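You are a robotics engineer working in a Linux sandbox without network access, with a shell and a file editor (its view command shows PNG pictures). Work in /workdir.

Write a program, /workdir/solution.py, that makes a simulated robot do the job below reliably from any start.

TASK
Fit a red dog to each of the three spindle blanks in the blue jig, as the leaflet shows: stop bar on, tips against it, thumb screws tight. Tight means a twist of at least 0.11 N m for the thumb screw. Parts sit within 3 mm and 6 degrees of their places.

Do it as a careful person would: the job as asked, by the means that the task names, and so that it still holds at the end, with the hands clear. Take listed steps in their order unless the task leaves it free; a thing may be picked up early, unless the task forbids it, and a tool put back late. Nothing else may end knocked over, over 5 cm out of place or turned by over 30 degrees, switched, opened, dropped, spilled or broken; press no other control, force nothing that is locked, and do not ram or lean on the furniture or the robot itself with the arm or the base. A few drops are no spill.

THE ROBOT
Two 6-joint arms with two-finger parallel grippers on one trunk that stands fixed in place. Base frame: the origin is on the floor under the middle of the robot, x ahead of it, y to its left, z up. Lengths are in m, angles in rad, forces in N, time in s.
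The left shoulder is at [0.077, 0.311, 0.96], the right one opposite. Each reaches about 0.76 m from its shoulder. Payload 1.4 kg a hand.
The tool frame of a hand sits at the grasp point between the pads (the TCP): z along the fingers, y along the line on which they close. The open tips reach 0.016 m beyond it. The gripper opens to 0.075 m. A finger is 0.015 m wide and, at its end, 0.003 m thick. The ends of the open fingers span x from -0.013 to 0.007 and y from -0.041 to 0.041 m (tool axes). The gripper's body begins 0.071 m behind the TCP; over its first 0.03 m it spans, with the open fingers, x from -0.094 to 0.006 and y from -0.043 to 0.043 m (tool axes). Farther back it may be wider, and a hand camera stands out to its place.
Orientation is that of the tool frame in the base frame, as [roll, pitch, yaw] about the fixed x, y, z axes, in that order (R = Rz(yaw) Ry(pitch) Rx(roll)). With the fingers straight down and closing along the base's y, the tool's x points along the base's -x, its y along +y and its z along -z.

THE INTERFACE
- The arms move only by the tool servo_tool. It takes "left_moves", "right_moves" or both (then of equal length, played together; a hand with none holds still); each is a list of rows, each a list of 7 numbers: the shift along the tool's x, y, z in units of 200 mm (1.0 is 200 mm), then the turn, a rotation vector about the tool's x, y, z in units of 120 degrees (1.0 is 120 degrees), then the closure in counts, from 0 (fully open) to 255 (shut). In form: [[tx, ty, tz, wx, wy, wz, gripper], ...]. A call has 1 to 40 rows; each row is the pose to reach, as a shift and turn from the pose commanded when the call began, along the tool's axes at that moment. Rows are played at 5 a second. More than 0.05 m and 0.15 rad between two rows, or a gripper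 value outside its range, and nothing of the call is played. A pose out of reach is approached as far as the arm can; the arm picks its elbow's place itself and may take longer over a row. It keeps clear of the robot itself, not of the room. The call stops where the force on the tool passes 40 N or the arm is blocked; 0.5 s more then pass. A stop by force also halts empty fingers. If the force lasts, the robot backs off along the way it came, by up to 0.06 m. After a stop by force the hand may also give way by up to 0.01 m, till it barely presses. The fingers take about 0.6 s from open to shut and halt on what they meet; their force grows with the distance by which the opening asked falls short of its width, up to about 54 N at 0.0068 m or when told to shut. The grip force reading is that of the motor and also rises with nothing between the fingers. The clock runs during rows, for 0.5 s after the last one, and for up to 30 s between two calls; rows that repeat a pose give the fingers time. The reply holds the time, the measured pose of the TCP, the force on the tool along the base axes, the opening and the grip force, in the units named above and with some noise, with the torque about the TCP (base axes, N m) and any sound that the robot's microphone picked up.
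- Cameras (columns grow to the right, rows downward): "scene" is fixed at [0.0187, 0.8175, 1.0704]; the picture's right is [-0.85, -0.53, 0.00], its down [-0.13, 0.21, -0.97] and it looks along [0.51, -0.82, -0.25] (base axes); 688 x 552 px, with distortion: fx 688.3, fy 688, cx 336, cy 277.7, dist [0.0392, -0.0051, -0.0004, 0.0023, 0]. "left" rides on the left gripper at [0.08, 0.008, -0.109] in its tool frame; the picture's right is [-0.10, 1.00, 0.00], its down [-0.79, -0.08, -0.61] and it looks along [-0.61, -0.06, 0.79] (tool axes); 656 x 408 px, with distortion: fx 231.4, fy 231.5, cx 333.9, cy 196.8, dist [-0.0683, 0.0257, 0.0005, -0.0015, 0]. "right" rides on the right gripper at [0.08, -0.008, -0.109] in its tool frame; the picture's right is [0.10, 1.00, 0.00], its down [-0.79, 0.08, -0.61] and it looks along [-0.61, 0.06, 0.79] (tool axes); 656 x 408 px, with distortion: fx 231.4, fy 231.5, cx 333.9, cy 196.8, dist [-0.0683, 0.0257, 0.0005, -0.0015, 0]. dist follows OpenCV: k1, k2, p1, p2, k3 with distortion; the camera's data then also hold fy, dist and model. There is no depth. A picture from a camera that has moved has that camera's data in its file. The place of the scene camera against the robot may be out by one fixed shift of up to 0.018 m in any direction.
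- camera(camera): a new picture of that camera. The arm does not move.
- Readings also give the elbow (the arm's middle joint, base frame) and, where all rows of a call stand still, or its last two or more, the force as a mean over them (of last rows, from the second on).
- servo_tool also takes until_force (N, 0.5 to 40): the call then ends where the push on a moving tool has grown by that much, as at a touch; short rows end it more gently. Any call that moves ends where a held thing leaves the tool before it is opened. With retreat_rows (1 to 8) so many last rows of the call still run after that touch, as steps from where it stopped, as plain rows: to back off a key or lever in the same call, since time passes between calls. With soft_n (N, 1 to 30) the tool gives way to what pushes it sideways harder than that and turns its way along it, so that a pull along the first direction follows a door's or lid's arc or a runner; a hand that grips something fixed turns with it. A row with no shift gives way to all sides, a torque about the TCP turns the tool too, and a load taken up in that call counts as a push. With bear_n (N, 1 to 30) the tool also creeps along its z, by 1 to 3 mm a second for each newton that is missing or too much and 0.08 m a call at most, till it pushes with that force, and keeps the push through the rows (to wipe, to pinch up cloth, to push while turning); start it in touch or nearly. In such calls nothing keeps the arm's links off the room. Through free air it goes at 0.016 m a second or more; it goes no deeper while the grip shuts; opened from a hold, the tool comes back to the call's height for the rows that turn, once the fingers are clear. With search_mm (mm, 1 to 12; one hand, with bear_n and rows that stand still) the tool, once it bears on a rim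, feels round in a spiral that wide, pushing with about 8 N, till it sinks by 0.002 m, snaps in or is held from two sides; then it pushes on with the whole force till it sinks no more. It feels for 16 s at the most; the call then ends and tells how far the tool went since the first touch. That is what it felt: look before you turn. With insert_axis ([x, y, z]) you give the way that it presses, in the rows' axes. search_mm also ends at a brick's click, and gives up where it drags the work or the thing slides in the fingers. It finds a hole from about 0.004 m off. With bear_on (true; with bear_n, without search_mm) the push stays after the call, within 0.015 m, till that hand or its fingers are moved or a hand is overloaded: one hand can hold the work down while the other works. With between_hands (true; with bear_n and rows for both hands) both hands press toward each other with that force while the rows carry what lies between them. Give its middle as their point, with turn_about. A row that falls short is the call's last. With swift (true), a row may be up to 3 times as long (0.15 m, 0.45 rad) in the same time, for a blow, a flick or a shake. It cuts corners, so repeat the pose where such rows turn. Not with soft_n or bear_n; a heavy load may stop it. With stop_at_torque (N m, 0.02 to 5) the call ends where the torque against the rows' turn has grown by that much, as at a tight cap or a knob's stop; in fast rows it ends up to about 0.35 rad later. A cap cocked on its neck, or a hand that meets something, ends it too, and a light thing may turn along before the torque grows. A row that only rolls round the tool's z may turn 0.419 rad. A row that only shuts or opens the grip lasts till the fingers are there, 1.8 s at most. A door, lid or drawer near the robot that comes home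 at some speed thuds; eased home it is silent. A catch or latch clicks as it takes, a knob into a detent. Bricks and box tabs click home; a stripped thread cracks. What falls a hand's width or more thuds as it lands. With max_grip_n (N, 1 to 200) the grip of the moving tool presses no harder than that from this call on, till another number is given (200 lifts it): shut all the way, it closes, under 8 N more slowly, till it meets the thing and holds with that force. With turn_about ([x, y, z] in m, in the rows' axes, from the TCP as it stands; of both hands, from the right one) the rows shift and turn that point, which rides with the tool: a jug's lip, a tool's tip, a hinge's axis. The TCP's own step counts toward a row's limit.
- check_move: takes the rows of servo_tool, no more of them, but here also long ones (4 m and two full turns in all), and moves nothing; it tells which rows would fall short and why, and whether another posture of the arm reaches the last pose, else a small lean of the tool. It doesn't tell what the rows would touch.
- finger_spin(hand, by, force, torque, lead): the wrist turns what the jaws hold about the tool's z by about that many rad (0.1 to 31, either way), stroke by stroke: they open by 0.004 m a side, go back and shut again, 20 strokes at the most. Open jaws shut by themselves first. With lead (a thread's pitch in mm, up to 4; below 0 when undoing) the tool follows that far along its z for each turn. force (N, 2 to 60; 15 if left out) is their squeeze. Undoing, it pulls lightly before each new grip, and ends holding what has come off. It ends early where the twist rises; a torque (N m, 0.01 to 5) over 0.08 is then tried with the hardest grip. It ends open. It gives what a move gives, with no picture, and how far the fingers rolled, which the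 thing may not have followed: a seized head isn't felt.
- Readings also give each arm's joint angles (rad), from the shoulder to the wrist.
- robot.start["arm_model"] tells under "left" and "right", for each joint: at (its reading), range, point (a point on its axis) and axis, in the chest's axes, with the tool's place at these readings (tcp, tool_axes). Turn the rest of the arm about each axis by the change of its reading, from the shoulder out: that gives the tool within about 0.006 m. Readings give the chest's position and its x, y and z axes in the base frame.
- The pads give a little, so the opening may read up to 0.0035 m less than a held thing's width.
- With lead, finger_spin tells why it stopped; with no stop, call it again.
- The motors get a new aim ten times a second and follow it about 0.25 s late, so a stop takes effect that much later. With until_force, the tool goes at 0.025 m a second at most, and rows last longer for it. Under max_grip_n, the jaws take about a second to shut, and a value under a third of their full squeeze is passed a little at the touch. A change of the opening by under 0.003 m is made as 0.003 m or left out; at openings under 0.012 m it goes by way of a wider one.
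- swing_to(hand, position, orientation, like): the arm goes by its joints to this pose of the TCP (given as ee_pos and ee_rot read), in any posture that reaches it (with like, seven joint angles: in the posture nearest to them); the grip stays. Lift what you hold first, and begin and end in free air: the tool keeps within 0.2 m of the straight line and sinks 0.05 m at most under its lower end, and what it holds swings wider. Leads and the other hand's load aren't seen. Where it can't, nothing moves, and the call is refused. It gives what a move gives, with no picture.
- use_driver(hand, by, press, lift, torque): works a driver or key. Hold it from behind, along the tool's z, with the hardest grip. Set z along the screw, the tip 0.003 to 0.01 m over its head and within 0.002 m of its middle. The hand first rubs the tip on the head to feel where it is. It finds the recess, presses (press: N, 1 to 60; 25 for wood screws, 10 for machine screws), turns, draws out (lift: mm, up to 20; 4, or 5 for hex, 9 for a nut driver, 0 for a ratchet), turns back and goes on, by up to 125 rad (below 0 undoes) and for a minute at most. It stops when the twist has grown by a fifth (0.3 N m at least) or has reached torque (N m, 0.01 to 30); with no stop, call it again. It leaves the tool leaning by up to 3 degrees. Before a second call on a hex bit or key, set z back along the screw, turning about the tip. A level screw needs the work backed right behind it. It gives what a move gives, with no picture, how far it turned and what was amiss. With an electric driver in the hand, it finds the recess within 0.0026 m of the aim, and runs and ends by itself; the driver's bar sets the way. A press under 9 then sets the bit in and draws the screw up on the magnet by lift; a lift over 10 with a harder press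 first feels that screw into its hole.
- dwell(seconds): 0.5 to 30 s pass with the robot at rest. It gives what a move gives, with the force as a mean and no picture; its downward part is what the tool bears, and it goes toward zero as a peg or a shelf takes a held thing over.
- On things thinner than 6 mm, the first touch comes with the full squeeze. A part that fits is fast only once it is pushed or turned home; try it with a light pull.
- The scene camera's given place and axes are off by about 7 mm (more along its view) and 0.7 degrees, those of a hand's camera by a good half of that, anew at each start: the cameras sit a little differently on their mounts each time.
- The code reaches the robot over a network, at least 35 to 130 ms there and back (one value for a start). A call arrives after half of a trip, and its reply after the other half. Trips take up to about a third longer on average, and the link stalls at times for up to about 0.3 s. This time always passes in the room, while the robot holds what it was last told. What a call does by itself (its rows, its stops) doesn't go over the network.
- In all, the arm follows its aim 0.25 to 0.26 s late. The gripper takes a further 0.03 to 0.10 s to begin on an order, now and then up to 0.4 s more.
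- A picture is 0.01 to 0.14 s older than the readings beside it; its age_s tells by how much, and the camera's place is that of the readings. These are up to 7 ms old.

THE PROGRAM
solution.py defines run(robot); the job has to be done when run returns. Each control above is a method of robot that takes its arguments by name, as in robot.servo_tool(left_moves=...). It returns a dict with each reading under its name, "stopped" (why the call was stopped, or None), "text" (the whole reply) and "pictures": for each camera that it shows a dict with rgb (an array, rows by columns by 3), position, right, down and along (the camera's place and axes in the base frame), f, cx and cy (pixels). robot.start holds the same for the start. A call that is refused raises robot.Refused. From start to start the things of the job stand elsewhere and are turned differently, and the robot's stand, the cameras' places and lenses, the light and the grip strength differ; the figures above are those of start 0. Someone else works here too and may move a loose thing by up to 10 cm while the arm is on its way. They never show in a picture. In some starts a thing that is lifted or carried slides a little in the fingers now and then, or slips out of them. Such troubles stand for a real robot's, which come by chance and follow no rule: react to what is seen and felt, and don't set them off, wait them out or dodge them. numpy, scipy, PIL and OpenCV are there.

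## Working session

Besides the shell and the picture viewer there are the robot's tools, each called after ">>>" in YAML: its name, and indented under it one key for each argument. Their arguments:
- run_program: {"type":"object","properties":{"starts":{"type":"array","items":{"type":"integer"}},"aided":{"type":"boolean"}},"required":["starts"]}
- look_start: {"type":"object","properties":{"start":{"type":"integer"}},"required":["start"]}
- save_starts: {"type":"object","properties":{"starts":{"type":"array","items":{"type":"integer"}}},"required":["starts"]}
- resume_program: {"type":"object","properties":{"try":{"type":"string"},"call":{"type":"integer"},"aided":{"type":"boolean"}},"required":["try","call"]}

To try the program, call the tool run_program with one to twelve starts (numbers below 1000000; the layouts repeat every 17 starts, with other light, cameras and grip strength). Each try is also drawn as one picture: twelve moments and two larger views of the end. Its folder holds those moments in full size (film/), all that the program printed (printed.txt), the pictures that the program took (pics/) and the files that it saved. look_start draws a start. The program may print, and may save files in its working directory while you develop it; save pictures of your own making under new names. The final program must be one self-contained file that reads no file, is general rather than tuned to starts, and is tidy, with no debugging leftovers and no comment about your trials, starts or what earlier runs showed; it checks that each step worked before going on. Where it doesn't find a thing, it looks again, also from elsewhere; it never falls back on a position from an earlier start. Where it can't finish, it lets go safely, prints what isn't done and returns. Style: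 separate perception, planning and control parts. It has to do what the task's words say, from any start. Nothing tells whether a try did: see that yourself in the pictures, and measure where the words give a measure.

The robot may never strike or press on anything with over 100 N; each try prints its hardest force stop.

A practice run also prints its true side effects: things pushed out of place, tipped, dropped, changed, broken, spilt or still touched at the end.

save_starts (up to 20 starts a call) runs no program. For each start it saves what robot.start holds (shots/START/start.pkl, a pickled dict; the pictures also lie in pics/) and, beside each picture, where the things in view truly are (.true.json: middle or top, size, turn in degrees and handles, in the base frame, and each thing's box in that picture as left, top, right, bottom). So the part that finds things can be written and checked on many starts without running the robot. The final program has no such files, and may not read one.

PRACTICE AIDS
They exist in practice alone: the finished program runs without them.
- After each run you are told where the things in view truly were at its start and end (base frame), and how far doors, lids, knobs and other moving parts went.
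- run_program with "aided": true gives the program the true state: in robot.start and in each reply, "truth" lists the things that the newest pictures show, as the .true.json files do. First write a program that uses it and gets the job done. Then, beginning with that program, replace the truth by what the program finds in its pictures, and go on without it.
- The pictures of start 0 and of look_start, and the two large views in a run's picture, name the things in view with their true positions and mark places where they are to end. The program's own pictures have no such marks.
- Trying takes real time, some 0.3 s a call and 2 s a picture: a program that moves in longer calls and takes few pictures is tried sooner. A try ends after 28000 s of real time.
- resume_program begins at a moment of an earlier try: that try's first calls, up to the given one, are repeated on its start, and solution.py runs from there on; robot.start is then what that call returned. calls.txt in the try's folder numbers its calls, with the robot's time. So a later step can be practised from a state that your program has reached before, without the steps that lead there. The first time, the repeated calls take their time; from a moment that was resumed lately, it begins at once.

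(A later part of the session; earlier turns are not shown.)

```bash
cd /workdir && cat src/50_paths.py; sed -n 1,250p src/55_grips.py
```

```text
# ======================================================================================
# Planning: clearance, routes and viewpoints
# ======================================================================================

WIDE_OPEN = 0.075
JOINT_MARGIN = 0.1  # kept from the ends of the joints' ranges
ARMS_APART = 0.07  # kept between the arms, on top of any margin


def resample(chain, waypoints, stride, swing):
    """Joint angles along waypoints, in even steps of at most a stride and a swing of the tool."""
    waypoints = np.array(waypoints)
    fine = np.concatenate([np.linspace(a, b, int(np.abs(b - a).max() / 0.1) + 1, endpoint=False)
                           for a, b in zip(waypoints, waypoints[1:])] + [waypoints[-1:]])
    poses = chain.tool(fine)
    twists = twist_between(poses[:-1], poses[1:])
    effort = np.r_[0, np.cumsum(np.maximum(norm(twists[:, 3:], axis=1) / stride,
                                           norm(twists[:, :3], axis=1) / swing) + 1e-9)]
    marks = np.linspace(0, effort[-1], int(np.ceil(effort[-1])) + 1)
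    return np.array([np.interp(marks, effort, column) for column in fine.T]).T


def straight(start, end):
    """Poses along a straight line from one pose to another."""
    twist = twist_between(start, end)
    count = int(max(norm(twist[3:]) / 0.004, norm(twist[:3]) / 0.04)) + 2
    return np.array([nudge(start, twist * share) for share in np.linspace(0, 1, count)])


def rest_joints(chain):
    """The posture in which an arm waits, clear of the work."""
    return chain.joints(shift([0.26, 0.44 * chain.sign, 1.0]) @ FINGERS_DOWN)


class Mover:
    """An arm as the planner sees it: with its opening and its load, among obstacles."""

    def __init__(self, chain, gap, obstacles, other_arm, load=None):
        self.chain, self.obstacles, self.other_arm = chain, obstacles, other_arm
        self.things = hand_things(np.eye(4), gap) + ([load] if load else [])
        self.points = skin_of(self.things)

    def room(self, joints, limit):
        """The clearance of hand, load and forearm in a posture, up to a limit."""
        _, elbow, wrist, _, tool = self.chain.links(joints)
        links = skin_of([Thing('forearm', elbow), Thing('wrist', wrist)])
        points = np.r_[carry(tool, self.points), links]
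        return min(distances(points, self.obstacles, limit).min(),
                   distances(points, self.other_arm, limit + ARMS_APART).min() - ARMS_APART)

    def rough_rooms(self, tools, limit):
        """An upper bound of the room at many tool poses, by a few points of the hand."""
        few = self.points[ConvexHull(self.points).vertices[::4]]
        points = carry_all(tools, few).reshape(-1, 3)
        rooms = np.minimum(distances(points, self.obstacles, limit),
                           distances(points, self.other_arm, limit + ARMS_APART) - ARMS_APART)
        return rooms.reshape(len(tools), -1).min(1)

    def is_clear(self, waypoints, margin):
        """Whether a path keeps a margin, or else the room that its nearer end has."""
        path = resample(self.chain, waypoints, 0.012, 0.08)
        places = self.chain.tool(path)[:, :3, 3]
        ends = [(places[k], self.room(path[k], margin)) for k in (0, -1)]
        for joints, place in zip(path[1:-1], places[1:-1]):
            needed = min(room - MM + 0.3 * norm(place - end) for end, room in ends)
            if self.room(joints, margin) < min(needed, margin - MM):
                return False
        return True

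    def exits(self, joints):
        """Postures by which to leave a posture or come to it: ever higher ones, then roomy ones."""
        lifts = np.clip(joints + np.outer((0, 0.06, 0.12, 0.2, 0.3, 0.45), (0, -1, 0, 1, 0, 0)),
                        JOINT_LOW + JOINT_MARGIN, JOINT_HIGH - JOINT_MARGIN)
        upward = shift(0.05 * grid((-1, 0, 1), (-1, 0, 1), [1]))
        steps = self.chain.joints(upward @ self.chain.tool(joints))
        steps = sorted(steps[self.chain.room(steps) > 0], key=lambda step: -self.room(step, 0.06))
        return [*lifts, *steps[:2]]

    def route(self, start, end):
        """Joint waypoints of a clear path, raised or drawn in as far as it takes."""
        pairs = sorted(itertools.product(enumerate(self.exits(start)), enumerate(self.exits(end))),
                       key=lambda pair: pair[0][0] + pair[1][0])
        first, last = (np.r_[joints[0], rest_joints(self.chain)[1:]] for joints in (start, end))
        options = [[start, out, back, end] for (_, out), (_, back) in pairs]
        options += [[start, out, *middle, back, end] for (j, out), (k, back) in pairs if j == k
                    for middle in ([first], [last], [first, last])]
        for margin in (0.022, 0.012):
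            for waypoints in options:
                if self.is_clear(waypoints, margin):
                    return waypoints
        raise Setback('no clear path')


def viewpoints(mover, mount, here, probes, reach, eyes=(), margin=0.03):
    """Joint angles, best first, from which a hand camera sees some points well.

    reach is the range of distances. The view is to differ from those of some other eyes.
    A long thing is best seen broadside, and only the angle around it counts.
    """
    random, count = np.random.default_rng(len(eyes)), 40000
    target = probes.mean(0)
    tilt, bearing = random.uniform(0, 65 * DEG, count), random.uniform(-np.pi, np.pi, count)
    tools = (turn(Z, bearing) @ turn(Y, tilt) @ turn(Z, random.uniform(-np.pi, np.pi, count))
             @ FINGERS_DOWN)
    aside, above = random.uniform(-0.7, 0.7, count), random.uniform(0.05, 0.6, count)
    sight = np.einsum('nij,nj->ni', (tools @ mount)[:, :3, :3],
                      unit(np.c_[aside, -above, np.ones(count)]))
    distance = random.uniform(*reach, count)
    tools[:, :3, 3] = target - sight * distance[:, None] - (tools @ mount)[:, :3, 3]
    cameras, joints = tools @ mount, mover.chain.joints(tools)
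    cost = 12 * distance + 0.3 * np.abs(joints - here).max(1) + 0.3 * tilt
    cost += np.abs(aside) * 0.7 + np.abs(above - 0.4) + 0.7 * sight[:, 2]
    _, extents, axes = np.linalg.svd(probes - target)
    if extents[0] > 3 * extents[1]:
        cost, axes = cost + 1.5 * (sight @ axes[0]) ** 2, axes[1:]
    for eye in eyes:
        apart = angle_between(-sight @ axes.T, axes @ (eye - target))
        cost += 3 * np.exp(-(apart / (45 * DEG)) ** 2)
    usable = np.nonzero((mover.chain.room(joints) > JOINT_MARGIN) & (sight[:, 2] < -0.35)
                        & (tools[:, 2, 3] > TABLE_TOP + margin + 0.02))[0]
    usable, rated = usable[mover.rough_rooms(tools[usable], margin) >= margin], []
    fittings = [thing for thing in mover.obstacles if thing.kind in FITTINGS]
    cost[usable] += 2 * ~unhidden(target, cameras[usable, :3, 3], fittings)
    for k in usable[np.argsort(cost[usable])][:1000]:
        tool, eye = tools[k], cameras[k, :3, 3]
        if mover.room(joints[k], margin) >= margin:
            own = [thing.at(tool @ thing.pose) for thing in mover.things if thing.kind != 'camera']
            local = carry(inv(cameras[k]), probes)
            seen = (np.abs(local[:, :2]) < local[:, 2:] * [1.25, 0.78]).all(1)
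            seen &= unhidden(eye, probes, own + mover.obstacles + mover.other_arm)
            rated.append((cost[k] + 5 * (1 - seen.mean()), k))
            if len(rated) == 200 or (len(rated) > 5 and min(rated)[0] < cost[k]):
                break
    return [joints[k] for _, k in sorted(rated)[:6]]
# ======================================================================================
# Planning: grips and places
# ======================================================================================

@dataclass
class Grips:
    """Ways to hold a part: tool poses in the part's frame, widths, costs and the points held."""
    poses: np.ndarray
    widths: np.ndarray
    costs: np.ndarray
    points: np.ndarray = None


def grips_around(*spots, is_round=False):
    """Grips from all sides at (point, closing axis, width, depths, cost) spots, given in mm.

    A depth tells how far beyond the TCP the point lies; the deeper in the jaws, the better.
    On a round part, grips that differ only by a roll about its z are left out.
    """
    rows = []
    for point, axis, width, depths, cost in spots:
        point = np.array(point) * MM
        frame = shift(point) @ turn(np.cross(Y, axis), 90 * DEG)
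        flips = [0] if is_round and not axis[2] else [0, np.pi]
        angles = [0] if is_round and axis[2] else np.arange(0, 360, 6) * DEG
        for depth, flip, angle in itertools.product(depths, flips, angles):
            pad = np.array([min(0.35 * depth - 2, 2), 0, depth]) * MM
            rows.append((frame @ turn(Y, angle) @ turn(Z, flip) @ shift(-pad), width * MM,
                         cost + 0.008 * (depth ** 2 - min(depths) ** 2), point))
    return Grips(*map(np.array, zip(*rows)))


SCREW_TIP = HEAD_HEIGHT / 2 - SCREW_LENGTH
GRIPS = {
    'bar': grips_around(*[((0, y, 0), axis, width, (6, 10, 15), abs(y) / 30)
                          for y in (0, 15, -15, 35, -35) for axis, width in ((X, 16), (Z, 22))]),
    'dog': grips_around(((0, 0, 2), X, 11.8, (3, 5, 7, 10, 13), 0),
                        ((0, 0, 0), Y, 24.2, (6, 9, 12), 2), ((0, 0, 13), Y, 14.1, (9, 12), 1.5)),
    'blank': grips_around(*[((0, 0, z), Y, 8, (5, 8, 11, 13), abs(z) / 50)
                            for z in (-40, -25, -13, -10, -7, -4, -1, 15, 32)],
                          ((0, 0, 59), Y, 11.6, (7, 11), 1.5), is_round=True),
    'screw': grips_around(((0, 0, 0), Y, 2 * HEAD_RADIUS, (5, 7, 9, 11, 13), 0),
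                          *[((0, 0, z), Y, 5, (10, 13), 2) for z in (-17, -23)],
                          ((0, 0, -12), Y, 10.4, (8, 11, 13), 2),
                          ((0, 0, -11.8), Z, SCREW_LENGTH, (9, 12), 3),
                          ((0, 0, -2.2), Z, COLLAR_END, [20.5], 4), is_round=True)}

# The turns after which a part looks and fits the same.
ROLLS = turn(Z, np.arange(0, 360, 6) * DEG)
SYMMETRIES = {'bar': turn(np.array([0 * X, X, Y, Z]), np.pi), 'dog': ROLLS[::30],
              'blank': ROLLS, 'screw': ROLLS}

# A part that the jaws meet askew comes square with them as they shut: turns that it may take.
SKEWS = {'bar': grid([0], (-25, -17, -9, 0, 9, 17, 25), np.arange(-48, 49, 12)) * DEG,
         'dog': grid([0], [-12, 0, 12], [-20, -10, 0, 10, 20]) * DEG,
         'blank': np.zeros((1, 3)), 'screw': np.zeros((1, 3))}


def hand_samples():
    """Points on the shut hand, densest at the tips, and their travel per metre of opening."""
    points = skin_of(hand_things(np.eye(4), 0))
    spread = skin_of(hand_things(np.eye(4), 1)) - points
    spacing = np.select([points[:, 2] > -0.012, points[:, 2] > -0.04], [0.003, 0.007], 0.014)
    cells = np.c_[(points / spacing[:, None]).round(), spread[:, 1], spacing]
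    corners = ConvexHull(points + 0.02 * spread).vertices
    kept = np.union1d(np.unique(cells, axis=0, return_index=True)[1], corners)
    return points[kept], spread[kept]


HAND_POINTS, HAND_SPREAD = hand_samples()
HAND_ALLOWANCE = 0.04 * np.maximum(norm(HAND_POINTS, axis=1) - 0.02, 0)
HAND_CORNERS = ConvexHull(HAND_POINTS + 0.02 * HAND_SPREAD).vertices
GRAZING, LEAST_ROOM, AMPLE_ROOM = -1.5 * MM, 1.0 * MM, 4 * MM
SIDE_ROOM = 4.5 * MM  # between an open jaw and the part
TOUCH = 0.6 * MM  # by which a fingertip may come down onto what lies under the part
HOVER = 0.03  # from a part to where the hand begins its way to it
WRIST_ASKEW = 0.6  # the sine below which two axes of the wrist are too nearly in line


def hand_rooms(tools, gaps, obstacles):
    """The clearance of a hand at each of some tool poses, with an opening for each."""
    local = HAND_POINTS + gaps[:, None, None] * HAND_SPREAD
    points = carry_all(tools, local) + TOUCH * Z
    rooms = distances(points.reshape(-1, 3), obstacles, 0.015).reshape(len(tools), -1)
    return (rooms - HAND_ALLOWANCE).min(1)


def way_out(tools):
    """The direction nearest to straight up in which open jaws can leave a part."""
    closing = tools[..., :3, 1]
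    return unit(Z - closing * closing[..., 2:])


def posture_costs(chain, tools):
    """What speaks against tool poses: infinite where the arm cannot take them over the table."""
    if len(tools) > 200:
        return np.concatenate([posture_costs(chain, half) for half in np.array_split(tools, 2)])
    lowest = (tools[..., 2, :3] @ (HAND_POINTS + 0.02 * HAND_SPREAD)[HAND_CORNERS].T).min(-1)
    usable = (tools[..., 2, 2] < -0.35) & (lowest + tools[..., 2, 3] > TABLE_TOP)
    joints = np.full((*usable.shape, 6), np.nan)
    joints[usable] = chain.joints(tools[usable])
    room, flatness = chain.room(joints), 1 + tools[..., 2, 2]
    costs = 4 * np.maximum(0.35 - room, 0) + 0.6 * flatness + 8 * np.maximum(flatness - 0.47, 0)
    costs += 12 * np.maximum(WRIST_ASKEW - np.sin(joints[..., 4]), 0)
    return np.where(room > JOINT_MARGIN / 2, costs, np.inf)


def roomiest(paths, gaps, costs, obstacles, needed=LEAST_ROOM):
    """Of some paths of an open hand, with their costs, the best one and its cost with clearance."""
    best, least = None, np.inf
    order = np.argsort(costs)[:min(np.isfinite(costs).sum(), 24)]
    for batch in np.array_split(order, [2, 8]):
        batch = batch[costs[batch] < least]
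        rooms = np.full(len(batch), AMPLE_ROOM)
        for stage in range(paths.shape[1]):
            fit = rooms > needed
            if fit.any():
                rooms[fit] = np.minimum(rooms[fit], hand_rooms(
                    paths[batch[fit], stage], gaps[batch[fit]], obstacles))
        for k, room in zip(batch, rooms):
            total = costs[k] + 2 * ((AMPLE_ROOM - room) / (3 * MM)) ** 2 + 6 * (room < LEAST_ROOM)
            if room > needed and total < least:
                best, least = k, total
    return best, least


def with_ways_out(tools):
    """Each tool pose, and poses on the way out from it."""
    steps = np.array([0, 0.3, 0.6, 1])[:, None] * HOVER * way_out(tools)[:, None]
    return shift(steps) @ tools[:, None]


class Options:
    """For each grip a lower bound of its cost, which becomes exact when its best way is sought."""

    def __init__(self, costs):
        self.costs, self.bounds, self.ways = costs, costs.min(1), {}

    def best(self, number):
        """The best way for a grip, or None if it has none."""
        if number not in self.ways:
            self.ways[number], self.bounds[number] = self.find_best(number)
        return self.ways[number]


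class Pickups(Options):
    """The ways in which an arm can take up a part, unlike some that were tried in vain."""

    def __init__(self, chain, part, obstacles, tried=()):
        self.chain, self.part, self.obstacles = chain, part, obstacles
        self.grips, skews = GRIPS[part.kind], SKEWS[part.kind]
        pivots = shift(self.grips.points)[:, None]
        turns = ROLLS if part.kind in ROUND else turn(skews)
        self.tools = part.pose @ pivots @ turns @ (inv(pivots) @ self.grips.poses[:, None])
        slope = np.abs(self.tools[..., 2, 1])
        self.askew = (np.where(slope < 0.72, 1.5 * slope ** 2, np.inf)
                      + 6 * np.sum(skews ** 2, axis=1) + 2 * norm(skews, axis=1))
        for tool in tried:
            unlike = norm((self.tools[..., :3, 1:] - tool[:3, 1:]) * [1.2, 1.2, 30], axis=(-2, -1))
            self.askew += 1.5 * np.exp(-(unlike / 0.7) ** 2)
        super().__init__(posture_costs(chain, self.tools) + self.askew)

    def find_best(self, number):
        """Tool pose and opening of the best way to take a grip, and the cost."""
        usable = np.isfinite(self.costs[number])
        tools = self.tools[number, usable]
        local = carry(self.part.pose, SKINS[self.part.kind][0]) - tools[:, None, :3, 3]
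        x, y, z = np.moveaxis(local @ tools[:, :3, :3], -1, 0)
        between = (z < 0.017) & (x < 0.008) & (x > 0.9 * z - 0.021)
        low, high = np.where(between, y, 1).min(1), np.where(between, y, -1).max(1)
        tools, widths = tools @ shift((low + high)[:, None] / 2 * Y), high - low
        fouled = np.any((z < -0.055) & (x < 0.015), axis=1) | (widths < 0)
        if len(SKEWS[self.part.kind]) == 1:
            fouled |= np.abs(widths - self.grips.widths[number]) > MM
        costs = posture_costs(self.chain, np.array([tools, shift(0.05 * Z) @ tools])).max(0)
        costs = np.where(fouled, np.inf, costs + self.askew[number, usable])
        tools, gaps = np.r_[tools, tools], np.r_[widths + 2 * SIDE_ROOM, widths + SIDE_ROOM]
        costs = np.where(gaps < WIDE_OPEN, np.r_[costs, costs + 1], np.inf)
        k, cost = roomiest(with_ways_out(tools), gaps, costs, self.obstacles, GRAZING)
        return None if k is None else (tools[k], gaps[k]), cost


@dataclass
class Place:
    """Where a part is to go: its poses on the way in, from hovering to home.

    The part may be let go as much as drop above its home. It counts as being there within
    the leeway: an angle, a distance across its own z and one along it.
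    """
    kind: str
    way: np.ndarray
    grip_costs: object = None
    drop: float = 0.0
    leeway: tuple = (4 * DEG, 1.8 * MM, 1.8 * MM)

    @property
    def pose(self):
        return self.way[-1]

    def home(self, pose):
        """Of the home poses that the part's symmetry makes alike, the one nearest to a pose."""
        if self.kind in ROUND:
            local = inv(self.pose) @ pose
            roll = np.arctan2(local[1, 0] - local[0, 1], local[0, 0] + local[1, 1])
            return self.pose @ turn(Z, roll)
        homes = self.pose @ SYMMETRIES[self.kind]
        return homes[np.argmin(norm(twist_between(homes, pose)[:, :3], axis=1))]

    def holds(self, part):
        """Whether a part is in this place, within the leeway."""
        error = twist_between(np.eye(4), inv(self.home(part.pose)) @ part.pose)
        return all(norm(piece) < most for piece, most in zip(np.split(error, [3, 5]), self.leeway))


class Deliveries(Options):
    """The ways in which an arm can bring a part to a place, for each of some grips."""

    def __init__(self, chain, place, grips, obstacles, may_drop=False):
        self.place, self.grips, self.obstacles = place, grips, obstacles
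        self.drop = place.drop if may_drop else 0.0
        self.alike = place.way @ SYMMETRIES[place.kind][:, None]
        tools = shift([0 * Z, self.drop * Z]) @ self.alike[:, [0, -1]] @ grips.poses[:, None, None]
        holding = place.grip_costs(grips) if place.grip_costs else 0
        super().__init__(posture_costs(chain, tools).max(-1) + np.reshape(holding, (-1, 1)))

    def find_best(self, number):
        """The part's poses on the best way in with a grip, and the cost."""
        tools = self.alike @ self.grips.poses[number]
        releases = shift(self.drop * Z) @ tools[:, -1]
        paths = np.concatenate([with_ways_out(releases), tools[:, :-1]], 1)
        gaps = np.full(len(tools), self.grips.widths[number] + SIDE_ROOM)
        k, cost = roomiest(paths, gaps, self.costs[number], self.obstacles)
        return None if k is None else self.alike[k], cost


@dataclass
class Transfer:
    """How to take a part: tool pose, opening, the expected hold, and where it is to go."""
    tool: np.ndarray
    opening: float
    grip: np.ndarray
    width: float
    place: Place
    cost: float


def best_transfer(pickups, deliveries, limit=np.inf):
    """The best grip that both takes a part up and brings it to a place, if there is one."""
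    grips, best = pickups.grips, None
```

```bash
cd /workdir && sed -n 250,500p src/55_grips.py; cat src/60_control.py
```

```text
    def cost(number=slice(None)):
        return grips.costs[number] + pickups.bounds[number] + deliveries.bounds[number]

    for number in np.argsort(cost())[:300]:
        if cost(number) >= limit:
            break
        deliveries.best(number)
        if cost(number) < limit and pickups.best(number) and cost(number) < limit:
            best = Transfer(*pickups.best(number), grips.poses[number], grips.widths[number],
                            deliveries.place, cost(number))
            limit = best.cost - 0.1
    return best


# How a part may be set down to be taken anew: as it is let go, as it comes to rest, and the cost.
RESTS = {'bar': [(0 * X, 0 * X, 0), (90 * DEG * X, 90 * DEG * X, 4)],
         'dog': [(90 * DEG * Y, 90 * DEG * Y, 0), (DOG_ON_EDGE * X, DOG_ON_EDGE * X, 0.5)],
         'blank': [(89 * DEG * Y, 89 * DEG * Y, 0)],
         'screw': [(70 * DEG * Y, 70 * DEG * Y, 0), (90 * DEG * Y, 90 * DEG * Y, 1),
                   (112 * DEG * Y, 90 * DEG * Y, 3)]}
REGRIP_COST = 3.0


def free_spots(chain, part, obstacles):
    """Two spots on the table, within easy reach, with room for a part and a hand."""
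    spots = grid(np.arange(0.34, 0.6, 0.02), np.arange(-0.54, 0.55, 0.02), [TABLE_TOP + 0.008])
    room = distances(spots, [thing for thing in obstacles if thing is not FURNITURE], 0.15)
    costs = (20 * np.abs(norm((spots - chain.base[:3, 3])[:, :2], axis=1) - 0.36)
             + 40 * np.maximum(part.shape.size + 0.06 - room, 0)
             + 2 * norm(spots - part.middle, axis=1))
    costs[room < part.shape.size + 0.015] = np.inf
    first = spots[costs.argmin()]
    costs[norm(spots - first, axis=1) < 0.1] = np.inf
    return first, spots[costs.argmin()]


def on_table(kind, spot, attitude):
    """The pose of a part that touches the table at a spot."""
    lowest = carry(attitude, SKINS[kind][0])[:, 2].min()
    return shift([*spot[:2], TABLE_TOP - lowest]) @ attitude


def rests(chain, part, obstacles):
    """Poses in which a part may be let go, the poses in which it then lies, and the costs."""
    for notch in free_notches(obstacles) if part.kind == 'blank' else ():
        yield notch, notch, -1
    for spot, yaw, (*attitudes, cost) in itertools.product(
            free_spots(chain, part, obstacles), np.arange(0, 360, 45) * DEG, RESTS[part.kind]):
        yield *(on_table(part.kind, spot, turn(Z, yaw) @ turn(spin)) for spin in attitudes), cost


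def staging_places(chains, part, deliveries, obstacles, limit=np.inf):
    """Places from which a part can be taken anew, with their costs, the best first."""
    places = []
    for chain, onward in zip(chains, deliveries):
        if np.isfinite(onward.bounds.min()):
            for let_go, at_rest, cost in rests(chain, part, obstacles):
                pickups = Pickups(chain, part.at(at_rest), obstacles)
                second = best_transfer(pickups, onward, limit - cost)
                places.append((cost + REGRIP_COST + (second.cost if second else 3 * REGRIP_COST),
                               Place(part.kind, lowering(let_go, 30), drop=6 * MM)))
    return sorted(places, key=lambda entry: entry[0])


def upright_releases(chain, load, obstacles):
    """Places at which an upright hand can let its load go just above the table, however it lies."""
    reach = skin_of([load] + hand_things(np.eye(4), 0))[:, 2].max() + 3 * MM
    yaws = np.arange(0, 360, 60) * DEG
    for spot, yaw in itertools.product(free_spots(chain, load, obstacles), yaws):
        tool = shift([*spot[:2], TABLE_TOP + reach]) @ turn(Z, yaw) @ FINGERS_DOWN
        yield Place(load.kind, lowering(tool @ load.pose, 30))


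def plan_transfer(chains, part, place, obstacles, tried):
    """The arm and the transfer that bring a part to a place, or to a spot for a better grip."""
    grips, best, limit = GRIPS[part.kind], (None, None), np.inf
    pickups = [Pickups(chain, part, obstacles, tried) for chain in chains]
    deliveries = [Deliveries(chain, place, grips, obstacles) for chain in chains]
    for k in range(len(chains)):
        transfer = best_transfer(pickups[k], deliveries[k], limit)
        if transfer:
            best, limit = (k, transfer), transfer.cost
    if limit < REGRIP_COST + 3:
        return best
    for cost, aside in staging_places(chains, part, deliveries, obstacles, limit):
        for k, chain in enumerate(chains):
            if cost + 1 < limit and np.isfinite(pickups[k].bounds.min()):
                ways_aside = Deliveries(chain, aside, grips, obstacles)
                first = best_transfer(pickups[k], ways_aside, limit - cost)
                if first:
                    best, limit = (k, first), first.cost + cost - 0.3
    return best


FINGERTIP = np.array([2, 0, 15]) * MM
RAKE_STROKE, RAKE_COST = 0.06, 7.0


def dragged(part, spot, stroke):
    """A part as it lies after a spot of it was dragged over the table."""
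    lever = (spot - part.middle) * [1, 1, 0]
    spin = np.cross(lever, stroke) / (lever @ lever + (part.shape.size / 2) ** 2)
    return part.at(shift(stroke) @ swivel(part.pose, spot, spin))


def awkwardness(chain, part, things):
    """How far out or hemmed in a part lies; infinite if it is inside a thing or off the table."""
    skin = skin_of([part])
    rooms = distances(skin + 2 * MM * Z, things, 0.03)
    if rooms.min() < 2 * GRAZING or not in_work_area(part.middle):
        return np.inf
    reach = norm((skin - chain.base[:3, 3])[:, :2], axis=1).min()
    return 40 * max(abs(reach - 0.4) - 0.1, 0) - 100 * rooms.mean()


def rake_strokes(chain, part, obstacles):
    """Fingertip places behind a part or on its edge, the strokes from there, and the costs."""
    skin, things = skin_of([part]), [thing for thing in obstacles if thing is not FURNITURE]
    at_present = awkwardness(chain, part, things)
    spots = part.middle + np.outer((0, -0.6, 0.6), part.shape.size * part.lengthwise)
    directions = (turn(Z, heading(part.lengthwise)) @ ROLLS[::5])[:, :3, 0]
    for spot, ahead in itertools.product(spots, directions):
        section = skin[np.abs((skin - spot) @ np.cross(Z, ahead)) < 4 * MM]
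        edge = np.r_[(spot + ((section - spot) @ ahead).min() * ahead)[:2], section[:, 2].max()]
        stages = [awkwardness(chain, dragged(part, edge, share * RAKE_STROKE * ahead), things)
                  for share in (0.25, 0.5, 0.75, 1)]
        if np.isfinite(stages).all() and stages[-1] < at_present:
            cost = 2 * max(3 + stages[-1] - at_present, 0) + 30 * norm(edge - spot)
            for doubt, (beyond, below) in enumerate(((14, 10), (7, 5), (0, 0), (-7, 0))):
                yield edge - (beyond * ahead + below * Z) * MM, RAKE_STROKE * ahead, cost + doubt


def plan_rake(chain, part, obstacles):
    """The first and the last tool pose in which shut fingertips drag a part, and the cost."""
    bearing, tilt, roll = grid((-30, 0, 30), np.arange(0, 66, 8), np.arange(0, 360, 30)).T * DEG
    hands = (turn(Z, heading(part.middle - chain.base[:3, 3]) + bearing) @ turn(Y, -tilt)
             @ turn(Z, roll) @ FINGERS_DOWN @ shift(-FINGERTIP))
    best, least = None, np.inf
    for tip, stroke, cost in sorted(rake_strokes(chain, part, obstacles), key=lambda way: way[2]):
        if cost < least:
            paths = shift([tip, tip + HOVER * Z, tip + stroke / 2, tip + stroke]) @ hands[:, None]
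            costs = cost + posture_costs(chain, paths).max(1)
            k, total = roomiest(paths, np.zeros(len(paths)), costs, obstacles)
            if total < least:
                best, least = paths[k, [0, -1]], total
    return best, least


def lowering(pose, *heights):
    """A way straight down to a pose, by way of some heights (mm) above it."""
    return shift(np.array(heights + (0,))[:, None] * MM * Z) @ pose


def bar_place(jig):
    """Over both pins, down on their block."""
    home = jig.pose @ shift(np.array([0, PIN_Y, PIN_BLOCK_TOP + 11]) * MM) @ turn(Z, 90 * DEG)
    return Place('bar', lowering(home, 48, 35), drop=8 * MM)


def dog_place(jig, slot):
    """Tail down in a slot, with the bore in line with the notches."""
    home = jig.pose @ shift(np.array([slot, 0, BORE_HEIGHT]) * MM) @ turn(Z, 90 * DEG)
    return Place('dog', lowering(home, 54, 41), drop=12 * MM)


def blank_place(jig, slot):
    """In the notches and through the dog; the last of the way is left to a push."""

    def between_plates(grips):
        """A grip between the notched plates, if possible."""
        return np.where(np.abs(grips.poses[:, 2, 3] - 0.01) < 0.03, 0, 2)

    way = np.r_[lowering(blank_pose(jig, slot, 31), 25), [blank_pose(jig, slot, 7)]]
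    return Place('blank', way, between_plates, leeway=(3 * DEG, 2.5 * MM, 11 * MM))


def plan_push(chain, home, obstacles):
    """Tool poses that bring shut fingertips from behind to the collar of a blank, and the cost."""
    ahead = -home[:3, 2]
    sideways, forward, face, twist = grid(np.arange(-45, 46, 15), (-12, 0, 12),
                                          (-90, 0, 90), (-15, 0, 15)).T
    upright = (turn(Z, heading(ahead)) @ turn(X, sideways * DEG) @ turn(Y, forward * DEG)
               @ turn(X, np.pi))
    contact = np.where(face[:, None] == 0, (7, 0, 7), np.outer(-face / 90, 5 * Y) + (-2, 0, 7)) * MM
    tools = (shift(carry(home, BLANK_LENGTH / 2 * MM * Z)) @ upright @ turn(Z, (face + twist) * DEG)
             @ shift(-contact))
    paths = shift([HOVER * Z - 0.026 * ahead, -0.026 * ahead, -0.006 * ahead]) @ tools[:, None]
    costs = posture_costs(chain, paths).max(1) + (np.abs(forward) + np.abs(twist)) / 50
    k, cost = roomiest(paths, np.zeros(len(paths)), costs, obstacles + [Thing('blank', home)])
    return None if k is None else [*paths[k, :2], tools[k]], cost


# Depths (mm) of a screw's tip in its dog: where the thread takes, and where it meets the blank.
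SCREW_START, SCREW_END = 7.0, 13.1


def screw_pose(dog, depth):
    """The pose of a screw whose tip is some mm below the top of a dog."""
    return dog.pose @ shift((DOG_TOP - SCREW_TIP - depth) * MM * Z)


def screw_depth(dog, pose):
    """How many mm below the top of a dog the tip of a screw is."""
    return DOG_TOP - carry(inv(dog.pose) @ pose, SCREW_TIP * MM * Z)[2] / MM


def screw_place(dog):
    """Standing in the threaded hole of a dog, not yet turned."""
    def on_head(grips):
        """A grip on the head, and if possible one in which the head does not hide the shank."""
        hidden = angle_between(carry_all(grips.poses, CAMERA_SEAT[None] * MM)[:, 0], Z) < 24 * DEG
        across_head = np.abs(grips.widths - 2 * HEAD_RADIUS * MM) < 3.5 * MM
        return np.where(across_head, 1.5 * hidden, np.inf)

    return Place('screw', lowering(screw_pose(dog, SCREW_START), 28, 8), on_head,
                 leeway=(9 * DEG, 3.5 * MM, 8 * MM))


TURNING_GAP = 2 * (HEAD_RADIUS * MM + SIDE_ROOM)
LONGEST_STROKE = 24  # in steps of ROLLS


def plan_strokes(chain, dog, obstacles):
    """Tool poses, in a screw's frame, of the best clockwise stroke on its head, and the merit."""
    best, most = None, 0.0
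    ends = np.array([screw_pose(dog, depth) for depth in (SCREW_START - 15, SCREW_END + 2)])
    for tilt in np.arange(-48, 49, 8) * DEG:
        grips = ROLLS[::-1] @ turn(Y, np.pi + tilt) @ shift(np.array([0, 0, -8]) * MM)
        tools = ends[:, None] @ grips
        costs = posture_costs(chain, tools).max(0)
        free = costs < 1.0
        if free.any():
            gaps = np.full(free.sum(), TURNING_GAP)
            free[free] = hand_rooms(tools[1, free], gaps, obstacles) > AMPLE_ROOM
        for first in np.nonzero(free)[0]:
            run = (first + np.arange(LONGEST_STROKE + 1)) % len(grips)
            run = run[np.cumprod(free[run]) > 0]
            merit = (len(run) - 1) * (1 - 0.5 * costs[run].mean()) * (1 - 0.3 * abs(tilt))
            if merit > most:
                best, most = grips[run], merit
    return best, most
# ======================================================================================
# Control: one arm
# ======================================================================================

# For each joint: its play, how far it trails its aim while it turns, and its stiffness (N m/rad).
BACKLASH = np.array([2.0, 1.2, 0.6, 0.4, 1.0, 0.5]) / 1000
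JOINT_LAG = np.array([2.0, 12.5, 7.0, 6.5, 5.5, 3.7]) / 1000 + BACKLASH
JOINT_STIFFNESS = np.array([80, 80, 80, 10, 10, 10])
ROW_LIMIT, ROW_STRIDE, ROW_SWING = 40, 0.046, 0.138
WEIGHTS = {'bar': 1.3, 'dog': 0.6, 'blank': 0.65, 'screw': 0.35}  # in N


class Link:
    """The robot and its newest readings."""

    def __init__(self, robot):
        self.robot, self.reply = robot, robot.start

    def order(self, control, **arguments):
        try:
            self.reply = getattr(self.robot, control)(**arguments)
        except self.robot.Refused as refusal:
            raise Setback('the robot refused: %s' % refusal) from None


class Arm:
    """Moves one arm along true joint angles, making up for its offsets and its friction.

    aim holds the joint angles last commanded, and senses the ways in which the joints last turned.
    trim is the local correction that a picture gave; load is the held part, in the tool frame.
    """

    def __init__(self, link, side):
        self.link, self.side = link, side
        picture = link.reply['pictures'][side]
        self.calibration = Calibration(side, inv(read_pose(link.reply, side)) @ picture_pose(picture))
        self.ideal, self.balance = self.calibration.ideal, white_balance(picture)
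        self.senses = np.zeros(6)
        self.aim, self.opening, self.adrift = self.readings, WIDE_OPEN, True
        self.trim = np.eye(4)
        self.load = None

    def reading(self, name):
        return np.asarray(self.link.reply[self.side + '_' + name], float)

    @property
    def chain(self):
        return self.calibration.chain.moved(self.trim)

    @property
    def readings(self):
        """The motors' angles less the backlash, in the senses in which they last turned."""
        return self.ideal.joints(read_pose(self.link.reply, self.side)) - BACKLASH * self.senses

    @property
    def joints(self):
        """The true joint angles, as far as the calibration tells."""
        readings = self.readings
        return readings + self.calibration.errors(readings)

    @property
    def pose(self):
        return self.chain.tool(self.joints)

    @property
    def gap(self):
        return float(self.reading('finger_gap'))

    @property
    def is_empty(self):
        return self.gap < 1.5 * MM

    def held(self):
        """The load, where it is now."""
        return self.load.at(self.pose @ self.load.pose)

    def things(self):
        return arm_things(self.chain, self.joints, self.gap)

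    def readings_at(self, joints):
        """What the motors would read at some true joint angles."""
        return joints - self.calibration.errors(joints - self.chain.offsets)

    def trim_by(self, shot):
        """Takes a registered picture's word for where the hand is."""
        joints = shot.readings + self.calibration.errors(shot.readings)
        reckoned = self.calibration.chain.tool(joints) @ self.calibration.finger_mount
        self.trim = shot.pose @ inv(reckoned)

    def resume_control(self):
        """Aims the arm at where it is, so that its aim is known again."""
        pose = read_pose(self.link.reply, self.side)
        self.aim, self.adrift = self.ideal.joints(pose), True
        with contextlib.suppress(Setback):
            self.link.order('swing_to', hand=self.side, position=pose[:3, 3].tolist(),
                            orientation=self.reading('ee_rot').tolist())
            self.adrift = bool(self.link.reply['stopped'])

    def rows_to(self, aims):
        """The rows of servo_tool that lead from the present aim through some others."""
        moves = twist_between(np.eye(4), inv(self.ideal.tool(self.aim)) @ self.ideal.tool(aims))
        closure = round(255 * (1 - float(self.opening) / WIDE_OPEN))
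        return [[*(move[3:] / 0.2).tolist(), *(move[:3] / (120 * DEG)).tolist(), closure]
                for move in moves]

    def play(self, aims, **options):
        """Sends joint aims, one to a row; gives the reason if they were not all played."""
        steps = np.concatenate([resample(self.ideal, pair, ROW_STRIDE, ROW_SWING)[1:]
                                for pair in zip([self.aim, *aims], aims)])
        for first in range(0, len(steps), ROW_LIMIT):
            batch = steps[first:first + ROW_LIMIT]
            self.link.order('servo_tool', **{self.side + '_moves': self.rows_to(batch)}, **options)
            self.aim, reply = batch[-1], self.link.reply
            if reply['stopped'] or 'out of reach' in reply['text']:
                self.resume_control()
                return reply['stopped'] or 'out of reach'
        return None

    def force_lead(self, joints, force=0.0, lever=np.zeros(3)):
        """How far the aim must lead the soft joints to bear the load and push at a lever's end."""
        force = np.ones(3) * force
        wrench = np.concatenate([np.cross(lever, force), force], -1)
        wrench[..., 5] += WEIGHTS[self.load.kind] if self.load else 0.0
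        return (self.chain.jacobian(joints) @ wrench[..., None])[..., 0] / JOINT_STIFFNESS

    def leading(self, path, force):
        """Aims that lead the joints along a path, which begins where they are, against friction."""
        wanted = self.readings_at(path)
        pushes = self.force_lead(path, force)
        lead = np.clip(self.aim - wanted[0] - pushes[0], -JOINT_LAG, JOINT_LAG)
        anchor, aims = wanted[0], []
        for joints, push in zip(wanted[1:], pushes[1:]):
            moving = np.abs(joints - anchor) > 0.0005
            self.senses = np.where(moving, np.sign(joints - anchor), self.senses)
            lead = np.where(moving, self.senses * JOINT_LAG, lead)
            anchor = np.where(moving, joints, anchor)
            aims.append(anchor + lead + push)
        return aims

    def obey(self, aims):
        """Plays joint aims, and makes sure that the arm was not stopped and still has its load."""
        reason = self.play(aims)
        if reason:
            raise Setback('the %s arm was stopped (%s)' % (self.side, reason))
        if self.load and self.is_empty:
            raise Setback('the %s has slipped out of the hand' % self.load.kind)

    def follow(self, *legs, stride=0.035, force=0.0):
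        """Goes through lists of joint waypoints, and comes to rest after each."""
        if self.adrift:
            self.resume_control()
        path, swing = [self.joints], min(12 * stride, 0.12)
        for waypoints in legs:
            path += [*resample(self.chain, [path[-1], *waypoints], stride, swing)[1:]]
            path += path[-1:]
        self.obey(self.leading(np.array(path), force))

    def joints_for(self, poses):
        joints = self.chain.joints(poses)
        if self.chain.room(np.atleast_2d(joints)).min() < -0.1:
            raise Setback('out of the %s arm\'s reach' % self.side)
        return joints

    def glide(self, *poses, stride=0.006, force=0.0):
        """Goes from tool pose to tool pose in straight lines, pushing with a force."""
        legs = [self.joints_for(straight(*ends)[1:]) for ends in zip((self.pose, *poses), poses)]
        self.follow(*legs, stride=stride, force=force)

    def settle(self, pose):
        """Goes to a tool pose in free air, and again while friction leaves the hand off it."""
        for _ in range(6):
            self.glide(pose)
            self.relax()
            if norm((self.pose - pose)[:3, 3]) < 1.5 * MM:
                return

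    def relax(self):
        """Stops pushing."""
        self.play([self.readings + self.force_lead(self.joints)] * 2)

    def push(self, forces, point):
        """Pushes from where the hand is with each of some forces in turn, at a point."""
        bearing = self.force_lead(self.joints)
        leads = self.force_lead(self.joints, np.array(forces), point - self.pose[:3, 3]) - bearing
        aims = self.readings + bearing + leads + JOINT_LAG * np.tanh(leads / JOINT_LAG)
        self.senses = np.where(np.abs(leads[-1]) > JOINT_LAG, np.sign(leads[-1]), self.senses)
        self.obey(aims)

    def picture(self, bystanders):
        """A shot of the hand's camera, placed by the readings."""
        picture = self.link.robot.camera(camera=self.side)['pictures'][self.side]
        readings = self.ideal.joints(picture_pose(picture) @ inv(self.calibration.given_mount))
        readings -= BACKLASH * self.senses
        shot = Shot(picture, self.balance, self.side, readings, self.gap, bystanders)
        self.calibration.place(shot)
        shot.pose = self.trim @ shot.pose
        return shot

    def set_opening(self, opening, force=None):
        """Opens or shuts the jaws; a force limits their squeeze from now on."""
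        self.opening = min(opening, WIDE_OPEN)
        rows = 3 + int(abs(opening - self.gap) / 0.025)
        self.play([self.aim] * rows, **({'max_grip_n': force} if force else {}))
```

```bash
cd /workdir && cat src/70_cell.py src/75_handling.py
```

```text
# ======================================================================================
# Control: both arms among the things
# ======================================================================================

def patch(middle, half=0.08, height=0.05):
    """Points spread over a square above the table."""
    return grid(*[np.linspace(-half, half, 5)] * 2, [TABLE_TOP + height]) + np.r_[middle[:2], 0]


class Cell:
    """Moves the arms clear of everything, and keeps the scene up to date with their cameras."""

    def __init__(self, robot):
        self.link = Link(robot)
        self.arms = [Arm(self.link, side) for side in SIDES]
        self.scene = Scene()
        self.unseen = [Thing('unknown', np.eye(4))]

    @property
    def chains(self):
        return [arm.calibration.chain for arm in self.arms]

    def other(self, arm):
        return self.arms[arm is self.arms[0]]

    def mover(self, arm, extra=()):
        """An arm for the planner, which is to shun the other arm and some extra things."""
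        other = self.other(arm)
        shunned = other.things() + list(extra) + ([other.held()] if other.load else [])
        obstacles = self.scene.things + self.unseen + [FURNITURE]
        return Mover(arm.chain, arm.gap, obstacles, shunned, arm.load)

    def travel(self, arm, joints):
        """Takes an arm to a posture along a clear route."""
        route = self.mover(arm).route(arm.joints, joints)
        arm.follow(route[1:])

    def park(self, arm):
        arm.trim = np.eye(4)
        if np.abs(arm.joints - rest_joints(arm.chain)).max() > 0.15:
            self.travel(arm, rest_joints(arm.chain))

    def make_room(self, arm):
        """Parks the other arm; this one goes back first if it bars the way."""
        try:
            self.park(self.other(arm))
        except Setback:
            self.park(arm)
            self.park(self.other(arm))

    def shoot(self, arm):
        return arm.picture(self.other(arm).things())

    def point_camera(self, arm, probes, reach, eyes=(), keep_off=()):
        """Turns a camera on some points, from a side unlike those of some other eyes."""
        arm.trim = np.eye(4)
        for joints in viewpoints(self.mover(arm, keep_off), arm.calibration.mount, arm.joints,
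                                 probes, reach, eyes):
            try:
                route = self.mover(arm).route(arm.joints, joints)
            except Setback:
                continue
            arm.follow(route[1:])
            arm.play([arm.aim])
            return
        raise Setback('no viewpoint for the %s camera' % arm.side)

    def look(self, arm, probes, reach, earlier=()):
        """A picture of some points, from a side unlike those of some earlier shots."""
        self.point_camera(arm, probes, reach, [shot.eye for shot in earlier])
        return self.shoot(arm)

    def wanted(self):
        """How many parts of each kind have to be somewhere on the table."""
        held = [arm.load.kind for arm in self.arms if arm.load]
        return {name: kind.count - held.count(name) for name, kind in PARTS.items()}

    def take_in(self, arm, shot):
        """Looks for the fittings not yet found, and calibrates the cameras on those in view."""
        own = arm.calibration
        own.place(shot)
        for names in (('jig',), BOARDS):
            if names == ('jig',) or len(own.sightings) > 2:
                self.scene.find_fittings(names, shot)
            for fitting in self.scene.all(*names):
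                spread = 0.012 if len(own.sightings) > 3 else 0.06
                sighting = self.scene.sight(shot, fitting, spread)
                if sighting:
                    own.sightings.append(sighting)
                    calibrate([each.calibration for each in self.arms])
                    own.place(shot)

    def survey_with(self, arm):
        """Calibrates one arm and its camera while it looks over its side of the table.

        It looks at its fingers at three openings, for the jig until that is found, at the jig
        from three sides, and then over the rest of its side, again until a board is found there.
        """
        side, shots = np.array([1, arm.chain.sign]), []

        def look_at(middle, half, reach, earlier=()):
            shots.append(self.look(arm, patch(middle, half), reach, earlier))
            return shots[-1]

        for opening, spot in ((0.02, (0.5, 0.1)), (0.045, (0.55, 0.0)), (WIDE_OPEN, (0.5, 0.25))):
            arm.set_opening(opening)
            look_at(spot * side, 0.08, (0.3, 0.4), shots)
        arm.calibration.fit_mount(shots)
        for shot in list(shots):
            self.take_in(arm, shot)
        for spot in ((0.5, -0.15), (0.45, 0.0), (0.62, 0.15), (0.4, 0.3)):
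            if not self.scene.one('jig'):
                self.take_in(arm, look_at(spot * side, 0.08, (0.25, 0.4), shots))
        if not self.scene.one('jig'):
            raise Setback('the jig was not found')
        for _ in range(3):
            self.take_in(arm, look_at(self.scene.one('jig').middle, 0.06, (0.2, 0.3), shots[3:]))
        for spot in ((0.62, 0.25), (0.42, 0.38), (0.36, 0.12)):
            self.take_in(arm, look_at(spot * side, 0.08, (0.22, 0.35)))
        for spot in ((0.5, 0.2), (0.5, 0.35), (0.55, 0.1), (0.4, 0.25)):
            if not self.scene.one(BOARDS[arm.side == 'right']):
                self.take_in(arm, look_at(spot * side, 0.08, (0.22, 0.35), shots[6:]))
        self.park(arm)
        return shots

    def survey(self):
        """Calibrates both arms and finds the things; the topmost parts come last in the scene."""
        shots = [shot for arm in self.arms for shot in self.survey_with(arm)]
        for shot in shots:
            self.arms[SIDES.index(shot.side)].calibration.place(shot)
        self.scene.find_leaflet(shots)
        self.scene.update(shots, self.wanted())
        self.scene.things.sort(key=lambda thing: thing.middle[2])
        if self.scene.one('leaflet'):
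            self.unseen = []
# ======================================================================================
# Control: taking parts up, carrying them and setting them down
# ======================================================================================

# How well a part's pose is known after a close look, in the hand, and just after it was gripped.
INSPECTED = stiffness(1.5 * DEG, 1.2 * MM)
HELD = stiffness(2 * DEG, 2 * MM)
IN_JAWS = stiffness(np.array([3, 12, 3]) * DEG, np.array([2.5, 0.6, 2.5]) * MM)

LIFT = {'bar': 0.035, 'dog': 0.05, 'blank': 0.03, 'screw': 0.035}
HARDEST_GRIP = 200
LOOKING_GAP = 0.06
SEARCH_SPOTS = grid((0.3, 0.46, 0.62), np.arange(-0.45, 0.46, 0.18))


def probes_on(part):
    """A few dozen points of a part that a camera should see."""
    points = part.shape.points
    return carry(part.pose, points[::len(points) // 40])


class Handler(Cell):
    """Moves parts about the cell.

    So as not to look in vain twice, it counts its searches of each spot since it last gripped
    a part, and keeps the pictures of an inspection that failed.
    """

    def __init__(self, robot):
        super().__init__(robot)
        self.last_seen = SEARCH_SPOTS.mean(0)
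        self.searches, self.unclear = np.zeros(len(SEARCH_SPOTS)), []
        self.random = np.random.default_rng(0)

    def look_twice(self, probes, reach, earlier=()):
        """Two pictures of some points by the nearer arm, unlike each other and some earlier ones."""
        arm = min(self.arms, key=lambda arm: norm(arm.chain.base[:3, 3] - probes.mean(0)))
        self.make_room(arm)
        arm.set_opening(LOOKING_GAP)
        first = self.look(arm, probes, reach, earlier)
        return [first, self.look(arm, probes, reach, [first, *earlier])]

    def search(self, kind):
        """Looks over the table, outward from where a part was last seen, until none is missing."""
        spot = self.last_seen
        for _ in range(len(SEARCH_SPOTS) + 1):
            if len(self.scene.all(kind)) >= PARTS[kind].count:
                return
            self.scene.note('search', kind, spot)
            with contextlib.suppress(Setback):
                shots = self.look_twice(patch(spot, 0.07, 0.02), (0.18, 0.3))
                self.scene.update(shots, self.wanted())
            if len(self.scene.all(kind)) < PARTS[kind].count:
                k = np.argmin(norm(SEARCH_SPOTS - self.last_seen, axis=1) + self.searches)
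                spot = SEARCH_SPOTS[k] + self.random.uniform(-0.03, 0.03, 2)
                self.searches[k] += 1

    def inspect(self, part):
        """Looks closely at a loose part; gives it as it lies now."""
        self.last_seen, kind = part.middle[:2], part.kind
        shots = self.look_twice(probes_on(part), (0.13, 0.25), self.unclear)
        self.scene.register(shots)
        self.scene.things.remove(part)
        fit = self.scene.recognise(kind, part.pose[:3, 3], shots, [part.pose])
        part = self.scene.adopt(kind, fit)
        self.scene.update(shots, self.wanted())
        self.unclear = [] if part in self.scene.things else shots
        if self.unclear:
            raise Setback('the %s is not where it was' % kind)
        return part

    def approach(self, arm, part, tool, opening, up):
        """Comes down to a tool pose at a part, steering by the camera; gives the pose aimed at."""
        self.make_room(arm)
        approach = inv(part.pose) @ tool
        arm.set_opening(opening)
        arm.trim = np.eye(4)
        self.travel(arm, arm.joints_for(shift(HOVER * up) @ tool))
        for height, move in ((0.4 * HOVER, arm.glide), (0, arm.settle)):
            shot = self.shoot(arm)
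            self.scene.locate(shot)
            lost = self.scene.shows(shot, part) and not self.scene.track([shot], part, INSPECTED)
            if lost or norm((part.pose @ approach - tool)[:3, 3]) > 0.01:
                raise Setback('the %s is not where it was' % part.kind)
            arm.trim_by(shot)
            move(shift(height * up) @ part.pose @ approach)
        self.scene.note('approach', twist_between(part.pose @ approach, arm.pose))
        return part.pose @ approach

    def rake(self, arm, part, start, end):
        """Drags a part with the fingertips from where it cannot be gripped well."""
        stroke = shift((end - start)[:3, 3])
        start = self.approach(arm, part, start, 0, Z)
        arm.glide(stroke @ start, stride=0.004, force=-2 * Z)
        self.scene.note('raked', twist_between(stroke @ start, arm.pose), arm.reading('force'))
        arm.relax()
        part.pose = stroke @ part.pose
        arm.glide(shift(HOVER * Z) @ arm.pose)

    def take(self, arm, part, transfer):
        """Grips a part and lifts it."""
        tool = self.approach(arm, part, transfer.tool, transfer.opening, way_out(transfer.tool))
        if norm((tool - arm.pose)[:3, 3]) > 0.012:
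            raise Setback('the hand does not get to the %s' % part.kind)
        arm.set_opening(0, HARDEST_GRIP)
        self.scene.note('gap', arm.gap, transfer.width, twist_between(tool, arm.pose))
        if arm.is_empty or not -5.5 * MM < arm.gap - transfer.width < 2.5 * MM:
            arm.set_opening(max(transfer.opening, arm.gap + SIDE_ROOM))
            raise Setback('the jaws did not meet the %s as planned' % part.kind)
        self.scene.things.remove(part)
        self.searches[:] = 0
        miss = np.clip((inv(arm.pose) @ tool)[:3, 3], -4 * MM, 4 * MM)
        arm.load = part.at(shift(miss * [1, 0, 1]) @ inv(transfer.grip))
        self.lift(arm)

    def lift(self, arm):
        """Lifts the load clear and sees how it is held; a blank is first drawn out of its dog."""
        part = arm.held()
        for dog in self.scene.all('dog') if part.kind == 'blank' else ():
            *aside, along = carry(inv(part.pose), dog.pose[:3, 3])
            draw = along + (BLANK_LENGTH / 2 + 12) * MM
            if norm(aside) < 5 * MM and 0 < draw < 0.04:
                arm.glide(shift(draw * part.pose[:3, 2]) @ arm.pose, stride=0.003)
        arm.glide(shift(LIFT[part.kind] * Z) @ arm.pose)
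        self.check_hold(arm)

    def check_hold(self, arm):
        """Sees how the load lies in the jaws."""
        shot = self.shoot(arm)
        shot.pose, shot.bystanders = arm.calibration.finger_mount, []
        near = np.arange(-6, 7, 1.5) * MM
        poses = turn(Y, np.arange(-24, 25, 6) * DEG) @ arm.load.pose
        guesses = try_poses([shot], arm.load.kind, poses, grid(near, [0], near), [], 1)
        fits = [align([shot], [arm.load.at(pose)], [IN_JAWS], shot_weights=[FIXED])
                for pose in [arm.load.pose] + best_few(guesses, 3, 0.003, 8 * DEG)]
        fit = likeliest(fits, arm.load.pose)
        self.scene.note('hold', [(f.match[0].round(2), f.support[0]) for f in fits], twist_between(arm.load.pose, fit.poses[1]))
        arm.load.pose = fit.poses[1]

    def way_in(self, arm, place):
        """The poses along which the arm can bring its load to a place, if it can."""
        hold = Grips(inv(arm.load.pose)[None], np.array([arm.gap]), np.zeros(1))
        return Deliveries(arm.chain, place, hold, self.scene.things + [FURNITURE], True).best(0)

    def bring(self, arm, way):
        """Carries the load to the start of its way in."""
        self.make_room(arm)
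        arm.trim = np.eye(4)
        self.travel(arm, arm.joints_for(way[0] @ inv(arm.load.pose)))

    def watch(self, arm, way):
        """Has the other camera watch the load on its way in, if it can."""
        helper, tools = self.other(arm), way @ inv(arm.load.pose)
        keep_off = [thing for tool in (tools[1], shift(HOVER * Z) @ tools[0])
                    for thing in arm_things(arm.chain, arm.chain.joints(tool), arm.gap)]
        probes, own_eye = probes_on(arm.load.at(way[1])), (tools[1] @ arm.calibration.mount)[:3, 3]
        if arm.load.kind == 'screw':
            probes = probes[probes[:, 2] < way[1, 2, 3] - HEAD_HEIGHT * MM]
        helper.set_opening(LOOKING_GAP)
        for reach in ((0.12, 0.36), (0.3, 0.48)):
            with contextlib.suppress(Setback):
                self.point_camera(helper, probes, reach, [own_eye], keep_off)
                return

    def both_shots(self, arm):
        """Pictures of both cameras, the arm's own first, placed by the jig."""
        shots = [self.shoot(arm), self.shoot(self.other(arm))]
        for shot in shots:
            self.scene.locate(shot, [arm.held()] if arm.load else [])
        return shots

    def observe(self, arm, pressing=False):
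        """Measures the load against the jig, and steers by that unless pressing bends the hand."""
        shots, trim = self.both_shots(arm), arm.trim
        arm.trim_by(shots[0])
        shots[1].bystanders, part = arm.things(), arm.held()
        slipped = arm.pose @ turn(Y, np.arange(-20, 21, 4) * DEG) @ arm.load.pose
        if not self.scene.track(shots, part, HELD, slipped):
            raise Setback('the %s is not in the hand as expected' % part.kind)
        if pressing:
            arm.trim = trim
        else:
            arm.load.pose = inv(arm.pose) @ part.pose
        return part.pose

    def move_load(self, arm, *poses, stride=0.004, force=0.0):
        """Moves the load, rather than the tool, from pose to pose."""
        arm.glide(*(pose @ inv(arm.load.pose) for pose in poses), stride=stride, force=force)

    def let_go(self, arm):
        """Opens the jaws a little and draws them off the part; gives the part."""
        part = arm.held()
        self.scene.things.append(part)
        self.last_seen, arm.load = part.middle[:2], None
        arm.set_opening(arm.gap + SIDE_ROOM + MM)
        arm.glide(shift(HOVER * way_out(arm.pose)) @ arm.pose)
        return part

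    def set_aside(self, arm, places=()):
        """Lays the load on the table: at the first of some places that it can reach, or anyhow."""
        anyhow = upright_releases(arm.chain, arm.load, self.scene.things)
        for place in itertools.chain(places, anyhow):
            way = self.way_in(arm, place)
            if way is not None:
                self.bring(arm, way)
                tool = way[-1] @ inv(arm.load.pose)
                sunk = TABLE_TOP - skin_of(hand_things(tool, arm.gap))[:, 2].min()
                arm.glide(shift(max(sunk, 0) * Z) @ tool, stride=0.004, force=-Z)
                arm.relax()
                self.let_go(arm).pose = way[-1]
                return
        raise Setback('the %s cannot be laid down' % arm.load.kind)

    def withdraw(self, arm):
        """Gets a hand out from among the things, and takes stock of what it holds."""
        arm.resume_control()
        if arm.load and arm.is_empty:
            self.last_seen, arm.load = arm.pose[:2, 3], None
        if arm.gap < 0.03 and not arm.load and arm.reading('grip_force') > 5:
            arm.set_opening(arm.gap + SIDE_ROOM)
        for _ in range(3):
            if distances(carry(arm.pose, self.mover(arm).points), self.scene.things + [FURNITURE],
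                         HOVER).min() > 0.015:
                break
            if arm.load:
                self.lift(arm)
            else:
                arm.glide(shift(HOVER * way_out(arm.pose)) @ arm.pose)
        if arm.load:
            self.check_hold(arm)
```

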